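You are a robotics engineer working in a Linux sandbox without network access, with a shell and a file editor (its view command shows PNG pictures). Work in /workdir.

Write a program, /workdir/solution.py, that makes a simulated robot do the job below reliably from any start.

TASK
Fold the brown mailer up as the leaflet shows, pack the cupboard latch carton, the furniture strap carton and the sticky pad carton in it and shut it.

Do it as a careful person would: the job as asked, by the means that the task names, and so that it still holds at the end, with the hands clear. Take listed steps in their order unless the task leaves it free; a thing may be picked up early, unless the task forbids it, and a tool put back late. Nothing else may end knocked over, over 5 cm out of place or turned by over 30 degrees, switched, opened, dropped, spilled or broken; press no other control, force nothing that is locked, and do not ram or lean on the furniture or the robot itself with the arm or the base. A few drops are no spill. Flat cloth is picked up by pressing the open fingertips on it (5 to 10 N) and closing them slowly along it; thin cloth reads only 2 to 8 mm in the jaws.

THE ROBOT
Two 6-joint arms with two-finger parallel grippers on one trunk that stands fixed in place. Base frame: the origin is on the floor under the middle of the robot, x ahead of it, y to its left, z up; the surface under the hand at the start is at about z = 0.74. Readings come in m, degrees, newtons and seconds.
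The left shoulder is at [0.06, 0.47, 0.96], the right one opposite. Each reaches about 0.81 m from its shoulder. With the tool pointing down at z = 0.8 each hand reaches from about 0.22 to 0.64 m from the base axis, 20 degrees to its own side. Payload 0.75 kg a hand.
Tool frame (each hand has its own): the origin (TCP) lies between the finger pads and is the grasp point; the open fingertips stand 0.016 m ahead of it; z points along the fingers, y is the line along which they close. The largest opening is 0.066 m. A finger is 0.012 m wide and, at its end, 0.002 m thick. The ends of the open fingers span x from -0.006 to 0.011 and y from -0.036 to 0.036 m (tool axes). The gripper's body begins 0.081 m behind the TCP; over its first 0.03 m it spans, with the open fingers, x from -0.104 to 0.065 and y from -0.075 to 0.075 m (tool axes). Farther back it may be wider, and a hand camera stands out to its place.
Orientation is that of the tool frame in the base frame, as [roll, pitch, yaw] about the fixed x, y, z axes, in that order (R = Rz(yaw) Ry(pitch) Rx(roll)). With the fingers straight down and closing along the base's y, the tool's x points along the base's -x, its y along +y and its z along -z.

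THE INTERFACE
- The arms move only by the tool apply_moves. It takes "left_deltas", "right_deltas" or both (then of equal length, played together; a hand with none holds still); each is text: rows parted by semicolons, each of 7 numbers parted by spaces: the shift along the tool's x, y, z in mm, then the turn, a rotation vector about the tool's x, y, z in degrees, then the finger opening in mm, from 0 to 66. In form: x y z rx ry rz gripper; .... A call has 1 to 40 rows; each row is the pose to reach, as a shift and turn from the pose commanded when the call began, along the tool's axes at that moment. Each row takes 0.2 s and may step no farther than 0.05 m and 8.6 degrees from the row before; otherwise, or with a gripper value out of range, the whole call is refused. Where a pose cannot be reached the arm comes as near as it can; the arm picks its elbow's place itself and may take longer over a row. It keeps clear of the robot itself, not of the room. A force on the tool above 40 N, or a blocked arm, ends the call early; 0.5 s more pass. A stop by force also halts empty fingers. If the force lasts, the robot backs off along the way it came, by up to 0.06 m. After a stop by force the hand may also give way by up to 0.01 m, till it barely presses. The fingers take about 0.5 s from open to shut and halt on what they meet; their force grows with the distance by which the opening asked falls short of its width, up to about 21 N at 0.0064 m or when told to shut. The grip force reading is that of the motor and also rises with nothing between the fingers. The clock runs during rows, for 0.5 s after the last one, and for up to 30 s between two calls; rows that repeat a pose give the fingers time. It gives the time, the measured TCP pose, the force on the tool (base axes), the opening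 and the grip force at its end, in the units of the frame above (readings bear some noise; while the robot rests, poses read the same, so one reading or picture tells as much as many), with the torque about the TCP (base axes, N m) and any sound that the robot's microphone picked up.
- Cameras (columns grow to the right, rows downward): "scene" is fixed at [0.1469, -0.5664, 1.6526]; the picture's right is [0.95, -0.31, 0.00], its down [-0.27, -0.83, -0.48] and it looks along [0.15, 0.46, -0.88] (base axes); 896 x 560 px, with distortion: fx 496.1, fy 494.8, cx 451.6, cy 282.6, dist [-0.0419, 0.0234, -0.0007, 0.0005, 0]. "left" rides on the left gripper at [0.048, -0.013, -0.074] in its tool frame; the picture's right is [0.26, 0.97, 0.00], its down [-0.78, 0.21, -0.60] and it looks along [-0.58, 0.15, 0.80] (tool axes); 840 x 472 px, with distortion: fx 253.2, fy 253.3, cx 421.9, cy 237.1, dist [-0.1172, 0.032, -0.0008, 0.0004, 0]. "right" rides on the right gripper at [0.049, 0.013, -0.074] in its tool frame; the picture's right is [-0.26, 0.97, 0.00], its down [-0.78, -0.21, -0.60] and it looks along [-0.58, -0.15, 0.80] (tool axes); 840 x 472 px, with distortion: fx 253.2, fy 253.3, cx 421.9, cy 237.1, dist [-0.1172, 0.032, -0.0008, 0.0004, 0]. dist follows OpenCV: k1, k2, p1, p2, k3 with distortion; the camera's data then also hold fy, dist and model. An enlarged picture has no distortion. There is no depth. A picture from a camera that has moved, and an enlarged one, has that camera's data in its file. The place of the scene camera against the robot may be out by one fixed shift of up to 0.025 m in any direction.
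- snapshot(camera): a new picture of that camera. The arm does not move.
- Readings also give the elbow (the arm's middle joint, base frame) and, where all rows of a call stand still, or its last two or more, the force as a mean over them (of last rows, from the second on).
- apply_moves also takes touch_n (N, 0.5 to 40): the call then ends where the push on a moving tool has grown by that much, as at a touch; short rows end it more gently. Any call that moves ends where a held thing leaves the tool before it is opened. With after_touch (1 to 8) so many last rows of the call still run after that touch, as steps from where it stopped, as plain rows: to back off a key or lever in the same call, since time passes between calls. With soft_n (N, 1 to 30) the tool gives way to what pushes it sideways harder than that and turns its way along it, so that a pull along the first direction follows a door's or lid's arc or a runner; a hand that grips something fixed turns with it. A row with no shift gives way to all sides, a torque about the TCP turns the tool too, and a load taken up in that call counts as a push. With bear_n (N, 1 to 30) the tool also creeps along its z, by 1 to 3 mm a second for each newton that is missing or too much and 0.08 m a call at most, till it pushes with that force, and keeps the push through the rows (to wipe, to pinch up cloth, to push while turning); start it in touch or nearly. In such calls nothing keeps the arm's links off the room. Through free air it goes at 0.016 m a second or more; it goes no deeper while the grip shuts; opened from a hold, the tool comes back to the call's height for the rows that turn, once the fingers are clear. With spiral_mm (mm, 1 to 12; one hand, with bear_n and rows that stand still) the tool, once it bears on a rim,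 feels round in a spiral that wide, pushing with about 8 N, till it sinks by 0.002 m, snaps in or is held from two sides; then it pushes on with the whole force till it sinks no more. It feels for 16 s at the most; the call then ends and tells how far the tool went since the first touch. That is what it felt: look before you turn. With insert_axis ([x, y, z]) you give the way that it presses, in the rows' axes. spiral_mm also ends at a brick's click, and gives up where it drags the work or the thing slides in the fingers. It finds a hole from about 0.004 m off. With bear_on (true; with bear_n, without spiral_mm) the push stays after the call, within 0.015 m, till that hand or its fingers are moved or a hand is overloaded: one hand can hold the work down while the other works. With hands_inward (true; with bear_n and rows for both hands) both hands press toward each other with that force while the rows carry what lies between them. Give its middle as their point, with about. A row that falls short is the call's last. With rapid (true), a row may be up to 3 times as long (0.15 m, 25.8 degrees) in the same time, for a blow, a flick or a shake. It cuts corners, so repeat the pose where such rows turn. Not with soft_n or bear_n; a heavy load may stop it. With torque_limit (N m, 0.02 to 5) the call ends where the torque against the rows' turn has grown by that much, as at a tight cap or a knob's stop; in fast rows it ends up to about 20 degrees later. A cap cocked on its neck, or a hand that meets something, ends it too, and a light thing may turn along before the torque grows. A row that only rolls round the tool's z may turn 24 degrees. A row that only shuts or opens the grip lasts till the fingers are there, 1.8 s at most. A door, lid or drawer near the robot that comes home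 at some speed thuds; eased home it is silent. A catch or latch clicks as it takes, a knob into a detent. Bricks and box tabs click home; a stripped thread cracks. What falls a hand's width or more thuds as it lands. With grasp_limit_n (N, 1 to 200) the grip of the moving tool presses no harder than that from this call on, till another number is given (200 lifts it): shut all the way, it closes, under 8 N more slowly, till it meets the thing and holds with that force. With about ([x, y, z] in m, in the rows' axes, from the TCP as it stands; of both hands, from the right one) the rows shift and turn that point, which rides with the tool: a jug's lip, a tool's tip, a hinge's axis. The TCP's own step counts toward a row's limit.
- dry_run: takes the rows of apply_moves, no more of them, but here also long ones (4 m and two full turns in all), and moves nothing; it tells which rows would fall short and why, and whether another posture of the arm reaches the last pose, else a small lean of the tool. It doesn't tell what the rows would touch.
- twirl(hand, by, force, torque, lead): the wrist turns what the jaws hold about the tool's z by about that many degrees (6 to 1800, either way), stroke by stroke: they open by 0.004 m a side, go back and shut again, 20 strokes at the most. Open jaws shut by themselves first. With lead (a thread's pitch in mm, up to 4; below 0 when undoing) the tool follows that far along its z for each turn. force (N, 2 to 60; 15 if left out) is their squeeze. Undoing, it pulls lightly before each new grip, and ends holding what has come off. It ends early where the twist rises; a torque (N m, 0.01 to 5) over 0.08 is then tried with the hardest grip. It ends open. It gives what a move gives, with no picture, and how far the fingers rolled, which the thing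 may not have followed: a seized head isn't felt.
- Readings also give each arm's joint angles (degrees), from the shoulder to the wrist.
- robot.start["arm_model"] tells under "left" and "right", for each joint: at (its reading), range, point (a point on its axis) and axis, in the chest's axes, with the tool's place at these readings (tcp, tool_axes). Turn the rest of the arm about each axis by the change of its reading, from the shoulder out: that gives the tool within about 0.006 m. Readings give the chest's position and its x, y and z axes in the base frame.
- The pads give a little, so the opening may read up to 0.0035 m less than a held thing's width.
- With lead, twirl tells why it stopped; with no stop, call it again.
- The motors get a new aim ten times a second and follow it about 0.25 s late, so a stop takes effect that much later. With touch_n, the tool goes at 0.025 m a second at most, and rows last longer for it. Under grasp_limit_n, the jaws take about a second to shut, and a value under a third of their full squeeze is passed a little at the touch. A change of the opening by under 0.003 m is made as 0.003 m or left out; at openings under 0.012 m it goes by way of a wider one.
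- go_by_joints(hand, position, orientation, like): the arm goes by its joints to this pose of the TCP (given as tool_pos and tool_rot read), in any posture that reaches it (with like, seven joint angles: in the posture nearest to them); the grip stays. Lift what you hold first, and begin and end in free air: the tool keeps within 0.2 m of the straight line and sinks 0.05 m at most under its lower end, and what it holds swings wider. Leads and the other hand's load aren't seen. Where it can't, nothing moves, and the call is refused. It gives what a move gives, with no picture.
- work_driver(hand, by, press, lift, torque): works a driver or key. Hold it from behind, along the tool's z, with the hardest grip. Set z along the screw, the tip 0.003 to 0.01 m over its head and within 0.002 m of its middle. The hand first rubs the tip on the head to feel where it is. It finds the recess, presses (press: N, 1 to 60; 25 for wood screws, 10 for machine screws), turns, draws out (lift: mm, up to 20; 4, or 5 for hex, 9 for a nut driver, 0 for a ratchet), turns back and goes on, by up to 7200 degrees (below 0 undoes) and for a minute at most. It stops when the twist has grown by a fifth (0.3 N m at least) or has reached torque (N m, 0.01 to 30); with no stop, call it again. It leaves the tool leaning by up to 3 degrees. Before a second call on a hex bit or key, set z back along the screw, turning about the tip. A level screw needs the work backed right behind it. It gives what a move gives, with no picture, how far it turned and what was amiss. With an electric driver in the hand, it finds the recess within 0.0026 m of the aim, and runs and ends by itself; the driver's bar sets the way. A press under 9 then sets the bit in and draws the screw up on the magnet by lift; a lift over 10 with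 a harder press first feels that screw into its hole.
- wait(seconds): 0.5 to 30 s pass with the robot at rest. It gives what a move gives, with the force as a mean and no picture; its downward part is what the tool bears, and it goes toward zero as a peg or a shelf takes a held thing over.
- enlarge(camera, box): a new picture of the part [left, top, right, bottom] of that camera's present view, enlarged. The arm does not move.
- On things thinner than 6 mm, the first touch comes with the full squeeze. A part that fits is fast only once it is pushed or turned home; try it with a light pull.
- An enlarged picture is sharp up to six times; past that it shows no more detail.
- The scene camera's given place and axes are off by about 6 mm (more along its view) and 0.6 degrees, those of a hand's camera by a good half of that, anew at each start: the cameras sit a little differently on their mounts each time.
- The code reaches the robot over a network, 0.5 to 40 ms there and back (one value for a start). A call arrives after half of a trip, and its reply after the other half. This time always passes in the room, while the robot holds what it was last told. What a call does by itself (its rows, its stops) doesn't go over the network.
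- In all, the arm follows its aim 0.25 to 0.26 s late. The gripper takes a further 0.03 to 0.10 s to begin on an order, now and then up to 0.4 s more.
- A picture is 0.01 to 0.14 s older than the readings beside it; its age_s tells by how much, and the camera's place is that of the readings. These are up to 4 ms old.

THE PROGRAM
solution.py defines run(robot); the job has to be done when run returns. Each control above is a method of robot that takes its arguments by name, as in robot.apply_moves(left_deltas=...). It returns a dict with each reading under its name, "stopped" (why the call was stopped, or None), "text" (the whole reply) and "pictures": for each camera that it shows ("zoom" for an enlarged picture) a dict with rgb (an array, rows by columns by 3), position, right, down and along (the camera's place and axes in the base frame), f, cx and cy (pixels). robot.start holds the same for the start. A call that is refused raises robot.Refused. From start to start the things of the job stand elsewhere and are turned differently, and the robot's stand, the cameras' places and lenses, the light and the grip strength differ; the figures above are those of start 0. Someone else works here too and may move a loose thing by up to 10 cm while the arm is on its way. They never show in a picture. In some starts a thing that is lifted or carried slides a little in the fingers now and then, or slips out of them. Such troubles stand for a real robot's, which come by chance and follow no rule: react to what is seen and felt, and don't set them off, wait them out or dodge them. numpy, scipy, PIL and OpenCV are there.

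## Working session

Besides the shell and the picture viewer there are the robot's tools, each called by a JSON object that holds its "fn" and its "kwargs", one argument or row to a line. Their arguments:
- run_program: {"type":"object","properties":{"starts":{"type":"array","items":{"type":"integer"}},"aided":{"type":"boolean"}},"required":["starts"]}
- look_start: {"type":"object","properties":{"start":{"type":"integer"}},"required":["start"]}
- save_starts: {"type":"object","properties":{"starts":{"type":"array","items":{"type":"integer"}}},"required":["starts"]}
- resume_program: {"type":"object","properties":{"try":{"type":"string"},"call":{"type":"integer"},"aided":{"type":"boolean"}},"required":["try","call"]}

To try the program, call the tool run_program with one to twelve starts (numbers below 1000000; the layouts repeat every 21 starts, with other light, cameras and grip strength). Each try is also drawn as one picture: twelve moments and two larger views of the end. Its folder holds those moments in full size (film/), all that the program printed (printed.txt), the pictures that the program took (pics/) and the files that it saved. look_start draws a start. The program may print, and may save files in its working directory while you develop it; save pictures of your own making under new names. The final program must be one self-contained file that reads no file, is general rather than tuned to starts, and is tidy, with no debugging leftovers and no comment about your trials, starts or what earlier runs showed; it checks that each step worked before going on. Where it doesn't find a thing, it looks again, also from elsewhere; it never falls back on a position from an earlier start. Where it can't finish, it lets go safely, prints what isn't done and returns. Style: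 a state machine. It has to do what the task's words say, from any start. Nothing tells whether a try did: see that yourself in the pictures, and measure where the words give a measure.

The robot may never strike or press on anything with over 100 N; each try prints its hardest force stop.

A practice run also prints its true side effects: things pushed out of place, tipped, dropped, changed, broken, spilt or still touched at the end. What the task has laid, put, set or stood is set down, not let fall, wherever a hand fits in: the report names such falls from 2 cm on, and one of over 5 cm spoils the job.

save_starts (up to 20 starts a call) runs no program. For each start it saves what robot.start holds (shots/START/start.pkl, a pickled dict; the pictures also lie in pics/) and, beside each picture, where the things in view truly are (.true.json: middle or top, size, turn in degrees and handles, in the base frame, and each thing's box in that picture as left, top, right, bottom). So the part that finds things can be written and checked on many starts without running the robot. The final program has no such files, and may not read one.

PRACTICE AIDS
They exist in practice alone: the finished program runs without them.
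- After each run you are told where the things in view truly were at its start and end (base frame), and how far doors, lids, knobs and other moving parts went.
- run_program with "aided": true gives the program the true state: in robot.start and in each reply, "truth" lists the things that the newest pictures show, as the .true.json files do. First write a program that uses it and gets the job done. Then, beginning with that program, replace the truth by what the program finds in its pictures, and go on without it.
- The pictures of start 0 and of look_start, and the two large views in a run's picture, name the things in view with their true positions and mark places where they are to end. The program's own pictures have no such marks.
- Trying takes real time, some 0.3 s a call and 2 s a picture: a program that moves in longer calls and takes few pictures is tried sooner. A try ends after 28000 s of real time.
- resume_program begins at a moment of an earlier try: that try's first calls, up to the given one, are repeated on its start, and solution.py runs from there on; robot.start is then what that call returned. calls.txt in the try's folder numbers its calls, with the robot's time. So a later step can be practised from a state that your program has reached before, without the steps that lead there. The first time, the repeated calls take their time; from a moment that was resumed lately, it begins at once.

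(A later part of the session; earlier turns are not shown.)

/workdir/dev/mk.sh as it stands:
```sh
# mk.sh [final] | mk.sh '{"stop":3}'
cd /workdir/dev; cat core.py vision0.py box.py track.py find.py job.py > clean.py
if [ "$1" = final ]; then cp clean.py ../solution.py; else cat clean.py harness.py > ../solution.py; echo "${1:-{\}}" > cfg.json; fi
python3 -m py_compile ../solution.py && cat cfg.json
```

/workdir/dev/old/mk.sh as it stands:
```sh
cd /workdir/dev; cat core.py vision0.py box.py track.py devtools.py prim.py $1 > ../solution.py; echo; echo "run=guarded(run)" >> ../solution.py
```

```bash
cd /workdir/dev && sed -n 700,931p job.py; cat harness.py
```

```text
        self.carry(arm, name, at(0, 100 - floor), at(0, 78 - floor))
        self.motion.settle(arm, within=1.0)
        self.set_down(arm, name, at(0, 0 if self.packed else 4), 6)
        self.go(arm, at(0, 125 - floor))

    def lies_inside(self, arm, name):
        """Looks into the mailer for a carton."""
        self.go(arm, Way(self.box.pose * Pose((-5, 60 * arm.side, 120), tool_axes(Z, arm.side * Y)), 66, roomy=True))
        floor = TABLE + CARD + sum(CARTONS[other][0][2] for other in self.packed)
        seen = seek_carton(self.view(arm), name, floor, 3)
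        self.stand_by(arm)
        if seen is None:
            return False
        u, v, z = self.box.pose.inverse()(seen.pose(CUBE * seen.size)).T
        return np.abs(u).max() < 50 and np.abs(v).max() < 79 and z.max() < 66


# ---------------------------------------------------------------- the job

class Job(Hands):
    """A state machine. Each state looks, acts and checks its own result; if it fails, the hands let go and it is tried again."""
    TRIES = 5

    def __init__(self, robot):
        super().__init__(robot)
        self.states = {
            "find the mailer": (self.find_mailer,),
            "clear the table": (self.clear_table,),
            "measure the arms": (self.measure_finely,),
            "fold the back wall": (self.wall, "back"),
            "fold the front wall": (self.wall, "front"),
            "fold the left ears": (self.ears, self.left),
            "fold the right ears": (self.ears, self.right),
            "fold the right side": (self.side, self.right, True),
            "fold the left side": (self.side, self.left, False),
            "fold the tuck flap": (self.tuck,),
            "fold the left wing": (self.wing, self.left),
            "fold the right wing": (self.wing, self.right),
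            **{f"pack the {name}": (self.pack, name) for name in CARTONS},
            "shut the lid": (self.shut,)}
        self.to_do, self.failed = list(self.states), collections.Counter()

    @property
    def failures(self):
        """How often the present state has failed."""
        return self.failed[self.to_do[0]]

    def run(self):
        while self.to_do and self.failures < self.TRIES:
            self.step()
        print("not done: " + "; ".join(self.to_do) if self.to_do else "the mailer is folded, packed and shut")

    def step(self):
        """Runs the present state, and goes on to the next if it worked."""
        state = self.to_do[0]
        action, *arguments = self.states[state]
        try:
            action(*arguments)
        except (Trouble, self.robot.Refused) as trouble:
            print(f"{state}: {trouble}")
            self.failed[state] += 1
            self.recover()
            if getattr(trouble, "redo", None):
                self.to_do.insert(0, trouble.redo)
        else:
            self.to_do.pop(0)

    def recover(self):
        """Lets go of everything, takes the hands out of the way and makes their aims known again."""
        biases, actions = [arm.bias for arm in self.arms], [(self.put_back,)] if self.held else []
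        for arm in sorted(self.arms, key=lambda arm: np.linalg.norm(self.motion.push[arm.name])) if self.box else ():
            actions += [(self.release, arm), (self.stand_by, arm), (self.motion.swing, arm)]
        for action, *arguments in actions:
            try:
                action(*arguments)
            except (Trouble, self.robot.Refused) as trouble:
                print(f"letting go: {trouble}")
        self.left.bias, self.right.bias = biases

    # ---- states

    def find_mailer(self):
        for arm in self.arms:
            self.motion.swing(arm, Pose((300, 280 * arm.side, 1000), grip_axes(180, 14)), vec(40, 0, 100, 0, 70, 40))
        for views in self.lookouts():
            pose, score = max((seek_blank(view) for view in views + [self.scene()]), key=lambda found: found[1])
            if score > 0.55:
                self.box = Mailer(pose)
                self.box = seek_base([Sight(view, card_hue([view], self.box)) for view in views], self.box, 50, 10)
                self.measure_arms(ROUGH_SIGHTS)
                return
        raise Trouble("the flat mailer is not in view")

    def clear_table(self):
        """Moves the cartons out of the work area and the blank into its middle."""
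        for last in (False, True):
            self.find_cartons(CARTONS)
            for name in sorted(CARTONS, key=lambda name: -abs(self.cartons[name].pose.p[1])):
                carton = self.cartons[name]
                arm = self.arm_for(carton)
                if self.in_the_way(carton) and (last or self.parking_place(arm, carton)):
                    self.park(arm, name, self.approach(arm, name))
            self.stand_by()
            self.look(reach=15)
            self.slide(FLAT_PLACE, 16, 5)

    def measure_finely(self):
        self.look(reach=15)
        self.measure_arms(FINE_SIGHTS)

    def wall(self, end):
        name = f"{end} wall"
        creases = dict(seek={name: 45} | {f"{side} {end} ear": 36 for side in SIDE}, loose={"lid": 3})
        self.look(**creases)
        if self.box.angles[name] < 68:
            if end == "front":
                self.slide(WALL_PLACE, 24, 5)
            elif self.box.angles[name] < 10:
                self.slide(FLAT_PLACE, 22, 7)
            self.swing_wall(self.left, end)
            self.stand_by()
            self.look(reach=15, **creases)
        self.expect(name, 68, 100)

    def ears(self, arm):
        holder, names = self.other(arm), {end: f"{arm.name} {end} ear" for end in ("front", "back")}
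        self.look()
        self.slide(WALL_PLACE, *((12, 4) if self.failures else (20, 5)))
        self.hold_base(holder, -17, 40)
        self.look_in_place(seek=dict.fromkeys(names.values(), 15), loose=dict.fromkeys(WALLS, 3))
        for end, name in names.items():
            if self.box.angles[name] < 75:
                self.fold_ear(arm, end)
        self.stand_by(arm)
        self.lift_off(holder)
        self.stand_by(holder)
        self.look(seek=dict.fromkeys(names.values(), 90), loose=dict.fromkeys(WALLS, 3))
        for name in names.values():
            self.expect(name, 75, 110)

    def side(self, arm, first):
        holder, creases = self.other(arm), side_creases(arm)
        if not self.failures:
            self.motion.clicks = 0
        elif not self.motion.clicks:
            self.look(seek={creases[0]: 18} | dict.fromkeys(WALLS * first, 24), loose=dict.fromkeys(creases, 4),
                      guesses=[dict(zip(creases, angles)) for angles in (SPRUNG, RAISED, FLAT)])
        flat = self.box.angles[creases[0]] < 12
        if first:
            if flat:
                self.slide(WALL_PLACE, 30, 7)
            self.hold_ears(holder)
        else:
            self.hold_side(holder, WALL_PLACE)
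            self.look_in_place()
        if flat:
            self.raise_side(arm)
        self.roll_side(arm)
        self.stand_by(arm)
        self.release(holder)
        self.stand_by(holder)
        if self.motion.clicks < 2:
            raise Trouble(f"the tabs of the {arm.name} side have not clicked")
        self.box.angles.update(dict.fromkeys(WALLS, 90.0))
        self.look()

    def tuck(self):
        self.look(seek={"lid": 30, "tuck flap": 45 if self.failures else 12})
        self.hold_side(self.right, LID_PLACE)
        self.look_in_place(loose={"lid": 4})
        self.fold_tuck(self.left)
        self.stand_by(self.left)
        self.release(self.right, 70)
        self.stand_by(self.right)
        self.look(seek={"lid": 25, "tuck flap": 36})
        self.expect("tuck flap", 50, 100)
        self.expect("lid", -65, -30)

    def wing(self, arm):
        holder, name = self.other(arm), f"{arm.name} lid wing"
        creases = dict(seek={name: 27}, loose={"lid": 3}, guesses=[{name: angle} for angle in (88, 44, 0)])
        if self.failures:
            self.look(**creases)
        if self.box.angles[name] < 83:
            self.hold_side(holder, LID_PLACE)
            self.look_in_place(loose={"lid": 1.5})
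            self.fold_wing(arm)
            self.stand_by(arm)
            self.release(holder, 70)
            self.stand_by(holder)
            self.look(**creases)
        self.expect(name, 83, 110)

    def pack(self, name):
        arm = self.arm_for(self.cartons[name])
        if self.failures:
            self.look()
        if not (self.failures and self.lies_inside(arm, name)):
            grasp = self.approach(arm, name)
            if not grasp.upright:
                self.park(arm, name, grasp)
                grasp = self.approach(arm, name)
            self.put_in(arm, name, grasp)
            if not self.lies_inside(arm, name):
                raise Trouble(f"the {name} does not lie in the mailer")
        self.packed.append(name)

    def shut(self):
        wings = [f"{side} lid wing" for side in SIDE]
        if self.failures:
            self.look(seek={"lid": 18, "tuck flap": 24}, guesses=[{"lid": angle, "tuck flap": 70} for angle in (-35, 0, 35, 70)])
        if self.box.angles["lid"] < -25:
            self.look(seek=dict.fromkeys(wings, 21), loose={"lid": 3, "tuck flap": 3})
            for side, wing in zip(SIDE, wings):
                self.expect(wing, 82, 115, redo=f"fold the {side} wing")
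        self.hold_top(self.right)
        if self.box.angles["lid"] < 30:
            self.bring_lid_over(self.left)
            self.stand_by(self.left)
            self.look_in_place(seek={"lid": 21, "tuck flap": 18})
        self.close_lid(self.left)
        self.stand_by(self.left)
        self.release(self.right)
        self.stand_by(self.right)
        self.robot.wait(seconds=10)
        self.look(seek={"lid": 30, "tuck flap": 30})
        self.expect("lid", 84, 97)
        self.expect("tuck flap", 75, 130)


def run(robot):
    Job(robot).run()


# ---- development harness
import pickle, time, os, json, sys, io, traceback
np.set_printoptions(precision=1, suppress=True, linewidth=200)
CFG = dict(resume=None, stop=None, film=(), keep=True)
CFG.update(json.load(open('/workdir/dev/cfg.json')))
TR = open('trace.txt', 'w'); NP = [0]; JOB = [None]
ab = lambda n: ''.join(x[0] for x in n.split()) if ' ' in n else n
def tr(*a): print(*a, file=TR, flush=True)


class Counted:
    def __init__(s, robot):
        s.robot, s.n, s.start, s.Refused, s.truth, s.t, s.fresh = robot, 0, robot.start, robot.Refused, {}, 0, set()
        s.note(robot.start)
    def note(s, r):
        for t in r.get('truth') or []:
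            k = t['name'].replace('brown mailer ', ''); s.truth[k] = t; s.fresh.add(k)
    def __getattr__(s, name):
        def call(**kw):
            s.n += 1
            if name in ('apply_moves', 'go_by_joints'): s.fresh = set()
            r = getattr(s.robot, name)(**kw); s.t = r.get('t', s.t)
            if r.get('pictures'): s.note(r)
            for l in r.get('text', '').split('\n') if name in ('apply_moves', 'wait', 'go_by_joints') else ():
                if l and not l.startswith(('left_', 'right_', 'chest', 't:', 'stops so')) and 'joints allow' not in l: tr('    TEXT', l[:260])
            return r
        return call


def where(depth=2):
    f = sys._getframe(depth); out = []
    while f and f.f_code.co_name != 'step':
        if f.f_code.co_name not in ('go', 'work', 'carry', 'move', 'look_in_place', 'look', '<listcomp>', 'hview', 'hlook', 'pinch'): out.append('%s:%d' % (f.f_code.co_name, f.f_lineno - f.f_code.co_firstlineno))
        f = f.f_back
    return '<'.join(out[:2])


def truth_text(J, names=None):
    T, fresh = J.robot.truth, J.robot.fresh; out = []
    if 'brown mailer' in fresh and J.box:
        b = T['brown mailer']; out.append('dB %.1f %.1f %.1f z%.0f t%.0f' % (J.box.pose.p[0] - b['centre'][0] * 1e3, J.box.pose.p[1] - b['centre'][1] * 1e3, wrap(J.box.pose.yaw - b['yaw'] - 90, 180), b['centre'][2] * 1e3 - 741, b['tilt']))
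    for k in CREASES:
        if k in fresh and J.box and (k in (names or ()) or abs(T[k]['now'] - J.box.angles[k]) > 6): out.append('%s=%.0f(%.0f)' % (ab(k), J.box.angles[k], T[k]['now']))
    return ' '.join(out)


def logpic(J, pic, pose, cam):
    NP[0] += 1
    if CFG['keep']:
        pickle.dump(dict(cam=cam, pic={k: v for k, v in pic.items() if k != 'rgb'}, png=cv2.imencode('.png', np.asarray(pic['rgb']))[1], pose=(pose.p, pose.R), truth={k: J.robot.truth[k] for k in J.robot.fresh},
                     box=J.box and (J.box.pose.p, J.box.pose.R, dict(J.box.angles)), hands={A.name: (A.pose.p, A.pose.R, A.width) for A in J.arms}), open('pic%03d.pkl' % NP[0], 'wb'))


SC = []
def film(J, tag, P=None, size=520):
    if not SC: SC.append(J.scene())
    P = J.box.pose((0, 0, 50)) if P is None else P
    v = SC[0]; c = v.pixels(np.array(P, float)); w = size / np.linalg.norm(P - v.pose.p) * v.focal[0] / 2
    c = np.clip(c, (w, w * .625), (895 - w, 559 - w * .625))
    r = J.robot.enlarge(camera='scene', box=[int(x) for x in (c[0] - w, c[1] - w * .625, c[0] + w, c[1] + w * .625)])
    NP[0] += 1; cv2.imwrite('f%03d_%s.jpg' % (NP[0], re.sub(r'\W+', '_', tag)), np.ascontiguousarray(r['pictures']['zoom']['rgb'][:, :, ::-1]))
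    extra = ''
    if CFG.get('watch'):
        s = J.to_do[0].split()[-2]; A = J.motion.arms.get(s)
        if A:
            O = J.other(A); J.view(O); T = J.robot.truth; names = side_creases(A)
            b = Mailer(Pose(), {k: T[k]['now'] for k in names})
            extra = ' SIDE %s fresh%d hinge %s edge %s ears %.0f %.0f walls %.0f %.0f' % (np.array([T[k]['now'] for k in names]), sum(k in J.robot.fresh for k in names), b.panel(names[2])((0, 169.1 * A.side, 1.4))[1:], b.panel(names[2])((0, 234.8 * A.side, 1.4))[1:], *[T.get(k, {'now': 0})['now'] for k in (s + ' front ear', s + ' back ear', 'front wall', 'back wall')])
    tr('      [f%d]' % NP[0], extra or truth_text(J))


_move = Motion.move
def move(self, paths, *a, **k):
    J = JOB[0]; w = where()
    try: _move(self, paths, *a, **k)
    finally:
        for A in paths:
            B = J.box.pose if J.box else on_table(0, 0, 0)
            tr('  %-30s #%d %s tip %s err %s F %s w%.1f' % (w, J.robot.n, A.name[0], B.inverse()(A.pose.p), B.R.T @ A.pose.minus(A.goal)[:3], np.round(B.R.T @ A.force).astype(int), A.width))
    if any(w.startswith(x) for x in CFG['film']) and not k.get('free', True): film(J, w.split('<')[0])
Motion.move = move


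def hview(self, arm):
    self.motion.come_to_rest(); reply = self.robot.snapshot(camera=arm.name)
    logpic(self, reply['pictures'][arm.name], arm.camera_pose(), arm.name)
    return View(reply['pictures'][arm.name], arm.camera_pose(), (arm.eye, arm.width))
Hands.view = hview

FITS = []; _refine = refine
def refine(*a, **k):
    r = _refine(*a, **k); FITS.append('%d/%d' % r[1:]); return r
_look = Hands.look
def hlook(self, arms=None, **k):
    FITS.clear(); t0 = time.process_time()
    try: _look(self, arms, **k)
    finally:
        B = self.box.pose
        tr(' LOOK %s p%d %s %.1f %s | %s (%.0fs)' % (where(), NP[0], B.p[:2], B.yaw, ' '.join(FITS), truth_text(self, list(k.get('seek') or ()) + list(k.get('loose') or ())), time.process_time() - t0))
        pickle.dump((B.p, B.R, dict(self.box.angles)), open('fit%03d.pkl' % NP[0], 'wb'))
        pickle.dump((len(arms or self.arms), k, {A.name: A.hue for A in self.arms}), open('arg%03d.pkl' % NP[0], 'wb'))
Hands.look = hlook

_seek_carton = seek_carton
def seek_carton(view, name, *a):
    c = _seek_carton(view, name, *a); t = JOB[0].robot.truth.get(name)
    tr(' CARTON p%d' % NP[0], ab(name), c and '%s %.0f h%.0f mis %.1f' % (c.pose.p, c.pose.yaw, c.size[2], c.misfit), t and '| true %s %.0f t%.0f' % (np.array(t['centre']) * 1e3, t['yaw'], t['tilt']))
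    return c
_calibrate = calibrate
def calibrate(*a):
    t0 = time.process_time(); r = _calibrate(*a); tr(' CAL', r[1].p, '%.1f' % r[1].yaw, r[2], '%.0fs' % (time.process_time() - t0)); tr('    ', r[0][0]); tr('    ', r[0][1]); tr('    eyes', *[A.eye.p for A in a[0]]); return r


class Pk(pickle.Pickler):
    def persistent_id(s, o):
        if isinstance(o, Counted): return 'robot'
        if isinstance(o, type) and globals().get(o.__name__) is o: return o.__name__
class Un(pickle.Unpickler):
    def persistent_load(s, k): return s.robot if k == 'robot' else globals()[k]


def run(robot):
    robot = Counted(robot); J = JOB[0] = Job(robot); t0 = time.time()
    if CFG['resume']:
        def ld(f): u = Un(open(f, 'rb')); u.robot = robot; return u.load()
        import glob
        d = min((ld(f) for g in CFG['resume'].split() for f in glob.glob('/workdir/runs/%s*.pkl' % g)), key=lambda d: sum(abs(A.joints - d['motion'].arms[k].joints).max() for k, A in J.motion.arms.items())); robot.n = d.pop('n')
        m = d.pop('motion'); d.pop('arms'), d.pop('left'), d.pop('right')
        for k, A in J.motion.arms.items():
            if abs(A.joints - m.arms[k].joints).max() > .3: print('MISMATCH', A.joints - m.arms[k].joints)
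            A.__dict__.update(m.arms[k].__dict__)
        J.motion.push, J.motion.clicks = m.push, m.clicks
        d['rounds'] = [(b, [(J.motion.arms[s[0].name], *s[1:]) for s in own]) for b, own in d['rounds']]
        d.pop('failures', 0); J.__dict__.update(d); J.failed.clear()
        exec(CFG.get('fix', ''))
    Job.TRIES = CFG.get('tries', Job.TRIES); _step = J.step
    def step():
        name = J.to_do[0]; k = list(J.states).index(name)
        f = 'ck%02d_%d.pkl' % (k, robot.n); Pk(open(f, 'wb')).dump({a: v for a, v in J.__dict__.items() if a not in ('states', 'step', 'robot', 'recover')} | dict(n=robot.n))
        tr('== %s  %s t%.0f real%.0f' % (name, f, robot.t, time.time() - t0))
        if CFG['stop'] is not None and k >= CFG['stop']: raise SystemExit
        _step()
    _rec = J.recover
    def recover():
        tr('!! ', sys.exc_info()[1])
        if J.box: film(J, 'trouble', size=800)
        _rec()
    J.step, J.recover = step, recover
    try: J.run()
    except SystemExit: print('stopped before', J.to_do[0])
    except Exception as e:
        print('FAILED', repr(e)[:200], [(t.name, t.lineno) for t in traceback.extract_tb(e.__traceback__)][1:]); tr(traceback.format_exc())
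    tr('== end t%.0f real%.0f' % (robot.t, time.time() - t0))
```

```bash
cd /workdir/dev && cat core.py box.py
```

```text
import collections
import copy
import itertools
import re

import numpy as np
import cv2
from scipy.optimize import least_squares
from scipy.spatial import cKDTree
from scipy.spatial.transform import Rotation

# Lengths are in millimetres and angles in degrees throughout.

# ---------------------------------------------------------------- geometry

X, Y, Z = np.eye(3)
TABLE = 740.0


def vec(*a):
    return np.array(a, float)


def unit(v):
    v = np.asarray(v, float)
    return v / np.linalg.norm(v, axis=-1, keepdims=True)


def cos(a):
    return np.cos(np.radians(a))


def sin(a):
    return np.sin(np.radians(a))


def atan2(y, x):
    return np.degrees(np.arctan2(y, x))


def wrap(a, period=360.0):
    return (a + period / 2) % period - period / 2


def turn(v):
    """Rotation matrix of a rotation vector."""
    return cv2.Rodrigues(np.radians(np.asarray(v, float)))[0]


def turn_vector(R):
    return np.degrees(Rotation.from_matrix(R).as_rotvec())


def rot_x(a):
    c, s = cos(a), sin(a)
    return np.array([[1, 0, 0], [0, c, -s], [0, s, c]])


def rot_y(a):
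    c, s = cos(a), sin(a)
    return np.array([[c, 0, s], [0, 1, 0], [-s, 0, c]])


def rot_z(a):
    c, s = cos(a), sin(a)
    return np.array([[c, -s, 0], [s, c, 0], [0, 0, 1]])


class Pose:
    """A rigid placement; a * b is b given in the frame a."""

    def __init__(self, p=(0, 0, 0), R=None):
        self.p = np.array(p, float)
        self.R = np.eye(3) if R is None else R

    def __mul__(self, other):
        return Pose(self.p + self.R @ other.p, self.R @ other.R)

    def __call__(self, points):
        return np.asarray(points, float) @ self.R.T + self.p

    @property
    def yaw(self):
        return atan2(self.R[1, 0], self.R[0, 0])

    def inverse(self):
        return Pose(-self.R.T @ self.p, self.R.T)

    def shifted(self, d):
        return Pose(self.p + d, self.R)

    def nudged(self, x):
        """Shifted by x[:3] and turned about its own origin by x[3:]."""
        return Pose(self.p + x[:3], turn(x[3:]) @ self.R)

    def minus(self, other):
        return np.r_[self.p - other.p, turn_vector(self.R @ other.R.T)]


def on_table(x, y, yaw):
    return Pose((x, y, TABLE), rot_z(yaw))


def grip_axes(yaw, lean_x=0.0, lean_y=0.0):
    """Tool axes pointing down with the camera side toward `yaw`; the body leans toward +x and +y by the angles given."""
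    return turn((-lean_y, lean_x, 0)) @ rot_z(yaw) @ np.diag([1.0, -1.0, -1.0])


class Trouble(Exception):
    """A step cannot go on as planned; `redo` names an earlier state whose result has not held."""

    def __init__(self, what, redo=None):
        super().__init__(what)
        self.redo = redo


# ---------------------------------------------------------------- arms

SIDE = {"left": 1, "right": -1}
UPPER_ARM, FOREARM, HAND = vec(59.55, 0, 300), 300.0, 199.8
FLANGE = np.array([[0, 0, 1.0], [0, 1, 0], [-1, 0, 0]])
TIP = Pose((2.6, 0, 16))
JOINT_LOW = vec(-170, -100, 14, -168, -100, -170)
JOINT_HIGH = vec(170, 71, 175, 168, 122, 170)
FRICTION = vec(0.16, 0.76, 0.42, 0.14, 0.2, 0.14)
SAG = vec(0, -0.85, 0, 0, 0, 0)
STIFFNESS = vec(1.3, 4.4, 4.4, 0.45, 1.8, 0.3) * 1000
CALIBRATION_SPREAD = np.r_[1, 1, 1.5, 3, 3, 4, [1.0] * 3, [0.4] * 3, [3.0] * 3, [0.5] * 3]
WORK_MIDDLE = vec(330, 0, TABLE)


def forward(side, q):
    """Pose of the TCP, and a point on each joint's axis with its direction."""
    shoulder = vec(60, 470 * side, 960)
    waist = rot_z(-side * q[0])
    upper = waist @ rot_y(q[1])
    lower = upper @ rot_y(q[2] - 90)
    elbow = shoulder + upper @ UPPER_ARM
    wrist = elbow + lower[:, 0] * FOREARM
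    rolled = lower @ rot_x(-side * q[3])
    hand = rolled @ rot_y(q[4]) @ rot_x(-side * q[5])
    points = np.array([shoulder, shoulder, elbow, wrist, wrist, wrist])
    axes = np.array([-side * Z, waist[:, 1], waist[:, 1], -side * lower[:, 0], rolled[:, 1], -side * hand[:, 0]])
    return Pose(wrist + hand[:, 0] * HAND, hand @ FLANGE), points, axes


def backward(side, pose, near):
    """Joint angles nearest to `near` that give the TCP's pose, or None."""
    w = pose.p - pose.R[:, 2] * HAND - vec(60, 470 * side, 960)
    reach, span, upper = np.hypot(w[0], w[1]), np.linalg.norm(w), np.linalg.norm(UPPER_ARM)
    if span >= upper + FOREARM:
        return None
    waist = atan2(w[1], w[0])
    rise = atan2(w[2], reach) + np.degrees(np.arccos((upper ** 2 + span ** 2 - FOREARM ** 2) / (2 * upper * span)))
    shoulder = atan2(UPPER_ARM[2], UPPER_ARM[0]) - rise
    pitch = atan2(upper * sin(rise) - w[2], reach - upper * cos(rise))
    M = (rot_z(waist) @ rot_y(pitch)).T @ pose.R @ FLANGE.T
    bend = np.degrees(np.arccos(np.clip(M[0, 0], -1, 1)))
    roll, spin = -side * atan2(M[1, 0], -M[2, 0]), -side * atan2(M[0, 1], M[0, 2])
    arm = [-side * waist, shoulder, pitch + 90 - shoulder]
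    options = [vec(*arm, near[3] + wrap(roll + flip - near[3]), sign * bend, near[5] + wrap(spin + flip - near[5]))
               for flip, sign in ((0, 1), (180, -1))]
    return min(options, key=lambda q: np.abs(q - near).sum())


class Arm:
    """One arm: its readings, its calibration and the aim last sent to it. Poses are those of the fingertips' middle."""

    def __init__(self, name, reply):
        self.name, self.side = name, SIDE[name]
        self.calibration, self.bias, self.hue = np.zeros(18), np.zeros(6), None
        self.eye = Pose((48.6, -12.9 * self.side, -74.1), unit(np.array(
            [[0.2559 * self.side, 0.9667, 0], [-0.7758, 0.2053 * self.side, -0.5966], [-0.5768, 0.1527 * self.side, 0.8025]])).T)
        self.read(reply)
        self.opening = self.width
        self.rest_at(self.joints)

    def read(self, reply):
        angles = np.delete(np.array(reply[self.name + "_joint angles"], float), 2)
        tcp = Pose(np.array(reply[self.name + "_tool_pos"]) * 1000,
                   Rotation.from_euler("xyz", reply[self.name + "_tool_rot"], degrees=True).as_matrix())
        pose, points, axes = forward(self.side, angles)
        J = np.vstack([np.radians(np.cross(axes, pose.p - points)).T / 0.06, axes.T / 0.04])
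        error = tcp.minus(pose) / np.repeat([0.06, 0.04], 3)
        self.joints = angles + np.linalg.solve(J.T @ J + np.eye(6) / 0.04 ** 2, J.T @ error)
        self.width = reply[self.name + "_gripper_width"] * 1000
        self.force = np.array(reply[self.name + "_wrist_force"], float)

    def rest_at(self, q):
        self.aim, self.wanted, self.drag = q.copy(), q.copy(), np.zeros(6)

    def frames(self, calibration=None):
        c = self.calibration if calibration is None else calibration
        stand = Pose(WORK_MIDDLE + c[12:15], turn(c[15:18])) * Pose(-WORK_MIDDLE)
        return stand, c[:6], Pose(c[6:9], turn(c[9:12])) * TIP

    def pose_at(self, q, calibration=None):
        stand, offsets, tool = self.frames(calibration)
        return stand * forward(self.side, q + offsets)[0] * tool

    def joints_for(self, pose, near):
        stand, offsets, tool = self.frames()
        q = backward(self.side, stand.inverse() * pose * tool.inverse(), near + offsets)
        return None if q is None else q - offsets

    @property
    def pose(self):
        return self.pose_at(self.joints)

    @property
    def goal(self):
        return self.pose_at(self.wanted)

    def camera_pose(self):
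        return self.pose * TIP.inverse() * self.eye

    def yielding(self, q, push):
        """How far the joints' aim has to lie beyond q for the fingertips to push with the given force."""
        pose, points, axes = forward(self.side, q)
        return np.cross(axes, (pose * TIP).p - points) @ push / STIFFNESS


class Way:
    """A waypoint; what is left out stays as it was. `push` is a force to exert there, `dwell` a number of rows to stay,
    and `roomy` lets the hand roll the long way round where its last joint needs that."""

    def __init__(self, pose=None, opening=None, push=None, step=None, dwell=0, roomy=False):
        self.pose, self.opening, self.push, self.step, self.dwell, self.roomy = pose, opening, push, step, dwell, roomy


class Motion:
    """Turns waypoints into rows, leading each joint's aim by its friction."""

    def __init__(self, robot):
        self.robot = robot
        self.arms = {name: Arm(name, robot.start) for name in SIDE}
        self.push = {name: np.zeros(3) for name in SIDE}
        self.clicks, self.still = 0, True

    def take(self, reply, still=False):
        self.clicks += sum(line.count("click") for line in reply["text"].splitlines() if line.startswith("heard"))
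        self.still = still
        for arm in self.arms.values():
            arm.read(reply)

    def come_to_rest(self):
        """Lets the soft joints settle, so that a picture, which is older than the readings, fits them."""
        if not self.still:
            self.take(self.robot.wait(seconds=0.5), still=True)

    @staticmethod
    def line(arm, pose, target, q, pace, least, roomy):
        """Joint angles along the straight way from one pose to another."""
        d, roll = target.minus(pose), 0
        if roomy:
            tilt = np.cross(pose.R[:, 2], target.R[:, 2])
            d[3:] = tilt / (np.linalg.norm(tilt) + 1e-9) * atan2(np.linalg.norm(tilt), pose.R[:, 2] @ target.R[:, 2])
            tilted = Motion.line(arm, pose, pose.nudged(d), q, pace, 0, None)[-1]
            roll = wrap(arm.joints_for(target, tilted)[5]) - tilted[5]
        count = max(int(np.ceil(max(np.linalg.norm(d[:3]) / pace, np.hypot(np.linalg.norm(d[3:]), roll) / min(7, pace)) - 1e-3)), least, 1)
        joints, checked = [q], 5 if roomy is None else 6
        for t in np.arange(1, count + 1) / count:
            q = arm.joints_for(pose.nudged(d * t) * Pose(R=rot_z(-arm.side * roll * t)), q)
            if q is None or ((q < JOINT_LOW) | (q > JOINT_HIGH))[:checked].any() or np.abs(q - joints[-1]).max() > 40:
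                raise Trouble(f"the {arm.name} arm cannot reach {np.round(target.p)}")
            joints.append(q)
        return joints[1:]

    def plan(self, arm, ways, step):
        """Rows (joints, opening, push) along the waypoints; raises Trouble where the arm cannot follow."""
        pose, q, opening, push, rows = arm.goal, arm.wanted, arm.opening, self.push[arm.name], []
        for way in ways:
            way = Way(way) if isinstance(way, Pose) else way
            target = way.pose or pose
            end_push = push if way.push is None else np.asarray(way.push, float)
            end_opening = opening if way.opening is None else way.opening
            line = self.line(arm, pose, target, q, way.step or step, int(np.ceil(np.linalg.norm(end_push - push) / 3)), way.roomy)
            rows += [(q, opening + (end_opening - opening) * t, push + (end_push - push) * t)
                     for q, t in zip(line, np.linspace(0, 1, len(line) + 1)[1:])]
            q = line[-1]
            rows += [rows[-1]] * way.dwell
            pose, opening, push = target, end_opening, end_push
        return rows

    def reaches(self, arm, *ways):
        try:
            return bool(self.plan(arm, ways, 25.0))
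        except Trouble:
            return False

    @staticmethod
    def evened(aims):
        """The rows, with more put in where one would step too far."""
        counts = []
        for arm, rows in aims.items():
            poses = [forward(arm.side, q)[0] for q in [arm.aim] + [q for q, _ in rows]]
            counts.append([int((np.linalg.norm(b.minus(a).reshape(2, 3), axis=1) / (48, 8.3)).max()) + 1 for a, b in zip(poses, poses[1:])])
        return {arm: [(a + (b - a) * (i + 1) / count, opening)
                      for (a, _), (b, opening), count in zip([(arm.aim, 0)] + rows, rows, np.max(counts, 0)) for i in range(count)]
                for arm, rows in aims.items()}

    def send(self, aims, carrying=False, **options):
        """Plays rows of (joint aim, opening) for each arm. A flap that leaves the fingers ends nothing, a load that is carried does."""
        aims = self.evened(aims)
        first, length = 0, max(map(len, aims.values()))
        while first < length:
            text = {}
            for arm, rows in aims.items():
                origin = forward(arm.side, arm.aim)[0].inverse()
                steps = [(origin * forward(arm.side, q)[0], opening) for q, opening in rows[first:first + 40]]
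                text[arm.name + "_deltas"] = "; ".join(
                    " ".join(f"{x:.3f}" for x in (*s.p, *turn_vector(s.R), np.clip(opening, 0, 66))) for s, opening in steps)
            reply = self.robot.apply_moves(**text, **options)
            self.take(reply)
            stop = reply["stopped"]
            if stop and "left the tool" in stop and not carrying:
                first += int(re.search(r"row (\d+)", stop + " row 40")[1]) - 1
                aims = {arm: aims.get(arm) or [(arm.aim, arm.opening)] * length for arm in self.arms.values()}
                for arm in aims:
                    arm.aim = arm.joints
                continue
            if stop or "short" in reply["text"]:
                for arm in self.arms.values():
                    arm.rest_at(arm.joints)
                    self.push[arm.name] = np.zeros(3)
                raise Trouble(f"a move ended early: {stop or 'a row fell short'}")
            for arm, rows in aims.items():
                arm.aim, arm.opening = rows[first:first + 40][-1]
            first += 40

    def move(self, paths, step=25.0, free=True, **options):
        """Plays the waypoints of one arm or of both together; `free` tells that they end without a load."""
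        plans = {arm: self.plan(arm, ways, step) for arm, ways in paths.items()}
        length = max(map(len, plans.values()))
        aims = {}
        for arm, rows in plans.items():
            aims[arm] = []
            for q, opening, push in rows + [rows[-1]] * (length - len(rows)):
                arm.drag = np.clip(arm.drag + (q - arm.wanted) / 0.08, -1, 1)
                arm.wanted, self.push[arm.name] = q, push
                aims[arm].append((q + SAG + arm.bias + FRICTION * arm.drag + arm.yielding(q, push), opening))
        self.send(aims, **options)
        for arm in plans:
            if free and not self.push[arm.name].any():
                arm.bias = arm.bias + 0.6 * np.clip(arm.wanted - arm.joints, -1, 1) * np.abs(arm.drag)

    def settle(self, arm, within=0.7, tries=4):
        """Brings a free arm to its goal by correcting the aim of each joint that is off."""
        for _ in range(tries):
            if np.linalg.norm(arm.pose.p - arm.goal.p) < within:
                return
            error = arm.wanted - arm.joints
            off = np.abs(error) > vec(0.04, 0.04, 0.05, 0.12, 0.08, 0.3)
            arm.drag = np.where(off, np.sign(error), arm.drag)
            self.send({arm: [(np.where(off, arm.wanted + SAG + arm.bias + 0.9 * FRICTION * arm.drag, arm.aim), arm.opening)]})
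            arm.bias = arm.bias + 0.8 * off * np.clip(arm.wanted - arm.joints, -1, 1)

    def swing(self, arm, pose=None, near=None):
        """Goes to a pose in free air by the joints, which also makes the arm's aim known exactly."""
        pose = pose or arm.goal
        q = arm.joints_for(pose, arm.wanted if near is None else near)
        if q is None:
            raise Trouble(f"the {arm.name} arm cannot reach {np.round(pose.p)}")
        tcp = forward(arm.side, q)[0]
        self.take(self.robot.go_by_joints(
            hand=arm.name, position=(tcp.p / 1000).tolist(),
            orientation=Rotation.from_matrix(tcp.R).as_euler("xyz", degrees=True).tolist(), like=np.insert(q, 2, 0).tolist()))
        arm.rest_at(arm.joints)
        arm.aim = q
        self.push[arm.name] = np.zeros(3)


# ---------------------------------------------------------------- the mailer

# Each flap: the panel that it hangs on, a point of its crease and the way it points in the flat blank.
CREASES = {"front wall": ("base", (-56.5, 0), (-1, 0)), "back wall": ("base", (56.6, 0), (1, 0)),
           "lid": ("back wall", (125.8, 0), (1, 0)), "tuck flap": ("lid", (235.3, 0), (1, 0))}
for _side, _s in SIDE.items():
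    CREASES.update({f"{_side} front ear": ("front wall", (0, 90 * _s), (0, _s)),
                    f"{_side} back ear": ("back wall", (0, 90 * _s), (0, _s)),
                    f"{_side} outer wall": ("base", (0, 93.4 * _s), (0, _s)),
                    f"{_side} wall top": (f"{_side} outer wall", (0, 162.3 * _s), (0, _s)),
                    f"{_side} inner wall": (f"{_side} wall top", (0, 169.1 * _s), (0, _s)),
                    f"{_side} lid wing": ("lid", (0, 82 * _s), (0, _s))})


class Mailer:
    """The base's pose and the creases' angles. Points of any panel are given by their place in the flat blank."""

    def __init__(self, pose, angles=None):
        self.pose, self.angles = pose, dict.fromkeys(CREASES, 0.0) | (angles or {})

    def bent(self, angles):
        return Mailer(self.pose, self.angles | angles)

    def hinge(self, name):
        """A point on a crease, and the axis about which its flap rises."""
        parent, at, out = CREASES[name]
        pose = self.panel(parent)
        return pose(vec(*at, CARD / 2)), pose.R @ (out[1], -out[0], 0)

    def panel(self, name):
        if name == "base":
            return self.pose
        parent, at, out = CREASES[name]
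        pivot = vec(*at, CARD / 2)
        return self.panel(parent) * Pose(pivot, turn(vec(out[1], -out[0], 0) * self.angles[name])) * Pose(-pivot)


def tool_axes(body, camera):
    """Tool axes with the gripper's body in the direction `body` from the tips, and its camera as nearly toward `camera` as can be."""
    z = -unit(body)
    y = unit(np.cross(z, camera))
    return np.array([np.cross(y, z), y, z]).T


def finger_at(point, R, opening, toward):
    """Pose of the hand that has the inner edge of the fingertip on the side `toward` at a point."""
    return Pose(point - R[:, 1] * np.sign(R[:, 1] @ toward) * opening / 2, R)


def _panels():
    halves = {"front ear": [(-59.6, 90), (-123.1, 90), (-121.7, 116), (-107.9, 141.5), (-63, 141.5), (-59.6, 138)],
              "back ear": [(59.6, 90), (59.6, 138), (63, 141.5), (107.9, 141.5), (121.7, 116), (123.1, 90)],
              "outer wall": [(-57.9, 93.4), (-57.9, 162.3), (57.9, 162.3), (57.9, 93.4)],
              "wall top": [(-57.9, 162.3), (-53.6, 169.1), (53.6, 169.1), (57.9, 162.3)],
              "inner wall": [(-53.6, 169.1), (-51, 234.8), (51, 234.8), (53.6, 169.1)],
              "lid wing": [(128.5, 82), (129, 90), (132.5, 100), (146, 119), (160, 131.5), (174, 141), (207.3, 141), (228, 82)]}
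    panels = {f"{side} {name}": (np.array(corners, float) * (1, s))[::s] for name, corners in halves.items() for side, s in SIDE.items()}
    for name, half in {"base": [(-56.5, 93.4), (56.6, 93.4)], "front wall": [(-125.4, 90), (-56.5, 90)], "back wall": [(56.6, 90), (125.8, 90)],
                       "lid": [(125.8, 82), (235.3, 82)], "tuck flap": [(235.3, 77), (278, 77), (288, 74), (295, 67), (297.5, 57)]}.items():
        panels[name] = np.vstack([half, (np.array(half) * (1, -1))[::-1]])
    return panels


PANELS = _panels()
```

```bash
cd /workdir/dev && sh mk.sh '{"tries":3,"stop":9}'; cat tv.sh; cat show.py
```

```text
{"tries":3,"stop":9}
# tv.sh RUN: states and troubles;  tv.sh RUN from to: detail
if [ -z "$2" ]; then for d in /workdir/runs/$1*; do echo "## $d: $(tail -1 $d/trace.txt | cut -c1-60)"; awk '/^==/{s=$0} /^!!|Traceback/{print substr(s,4,50) " -> " substr($0,4,120)} /TEXT/&&!/click, click/{print "   " substr(s,4,22) substr($0,9,130)}' $d/trace.txt; done
else grep -v "measure_arms\|travel\|recover" /workdir/runs/$1*/trace.txt | cut -c1-175 | awk "/$2/,/$3/" | sed 's/<[a-z_]*:[0-9]* *#/ #/; s/  */ /g'; fi
import sys, pickle, glob, os
src = ''.join(open('/workdir/dev/%s.py' % n).read() for n in ('core', 'vision0', 'box', 'track', 'find'))
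exec(src)
def rundir(r): return glob.glob('/workdir/runs/%s*' % r)[0]
def load(r, n):
    d = pickle.load(open('%s/pic%03d.pkl' % (rundir(r), n), 'rb'))
    pic = dict(d['pic']); pic['rgb'] = cv2.imdecode(d['png'], 1)
    A = d['hands'][d['cam']]
    pose = Pose(*d['pose']); eye = TIP * Pose(A[0], A[1]).inverse() * pose
    v = View(pic, pose, (eye, A[2]))
    box = Mailer(Pose(*d['box'][:2]), d['box'][2]) if d['box'] else None
    return v, box, d, pic
def fit_of(r, n):
    for k in (n, n + 1):
        f = '%s/fit%03d.pkl' % (rundir(r), k)
        if os.path.exists(f):
            p, R, a = pickle.load(open(f, 'rb')); return Mailer(Pose(p, R), a)
def draw(v, pic, box, s=1.0):
    im = cv2.resize(np.ascontiguousarray(pic['rgb'][:, :, ::-1]), None, fx=s, fy=s)
    if box:
        P = Sight(v, BROWN).edges(box)[0]
        if len(P):
            for p in v.pixels(P): cv2.circle(im, tuple(np.int32((p + .5) * s)), 1, (0, 0, 255), -1)
    return im
if __name__ == '__main__':
    r = sys.argv[1]; ims = []
    for a in sys.argv[2:]:
        n = int(a.rstrip('n')); v, box, d, pic = load(r, n)
        ims.append(draw(v, pic, None if a.endswith('n') else fit_of(r, n) or box)); cv2.putText(ims[-1], a, (5, 20), 0, .7, (0, 255, 255), 2)
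    while len(ims) % 2 and len(ims) > 1: ims.append(ims[0] * 0)
    im = np.vstack([np.hstack(ims[i:i + 2]) for i in range(0, len(ims), 2)])
    cv2.imwrite('/workdir/v/a.png', im)
```

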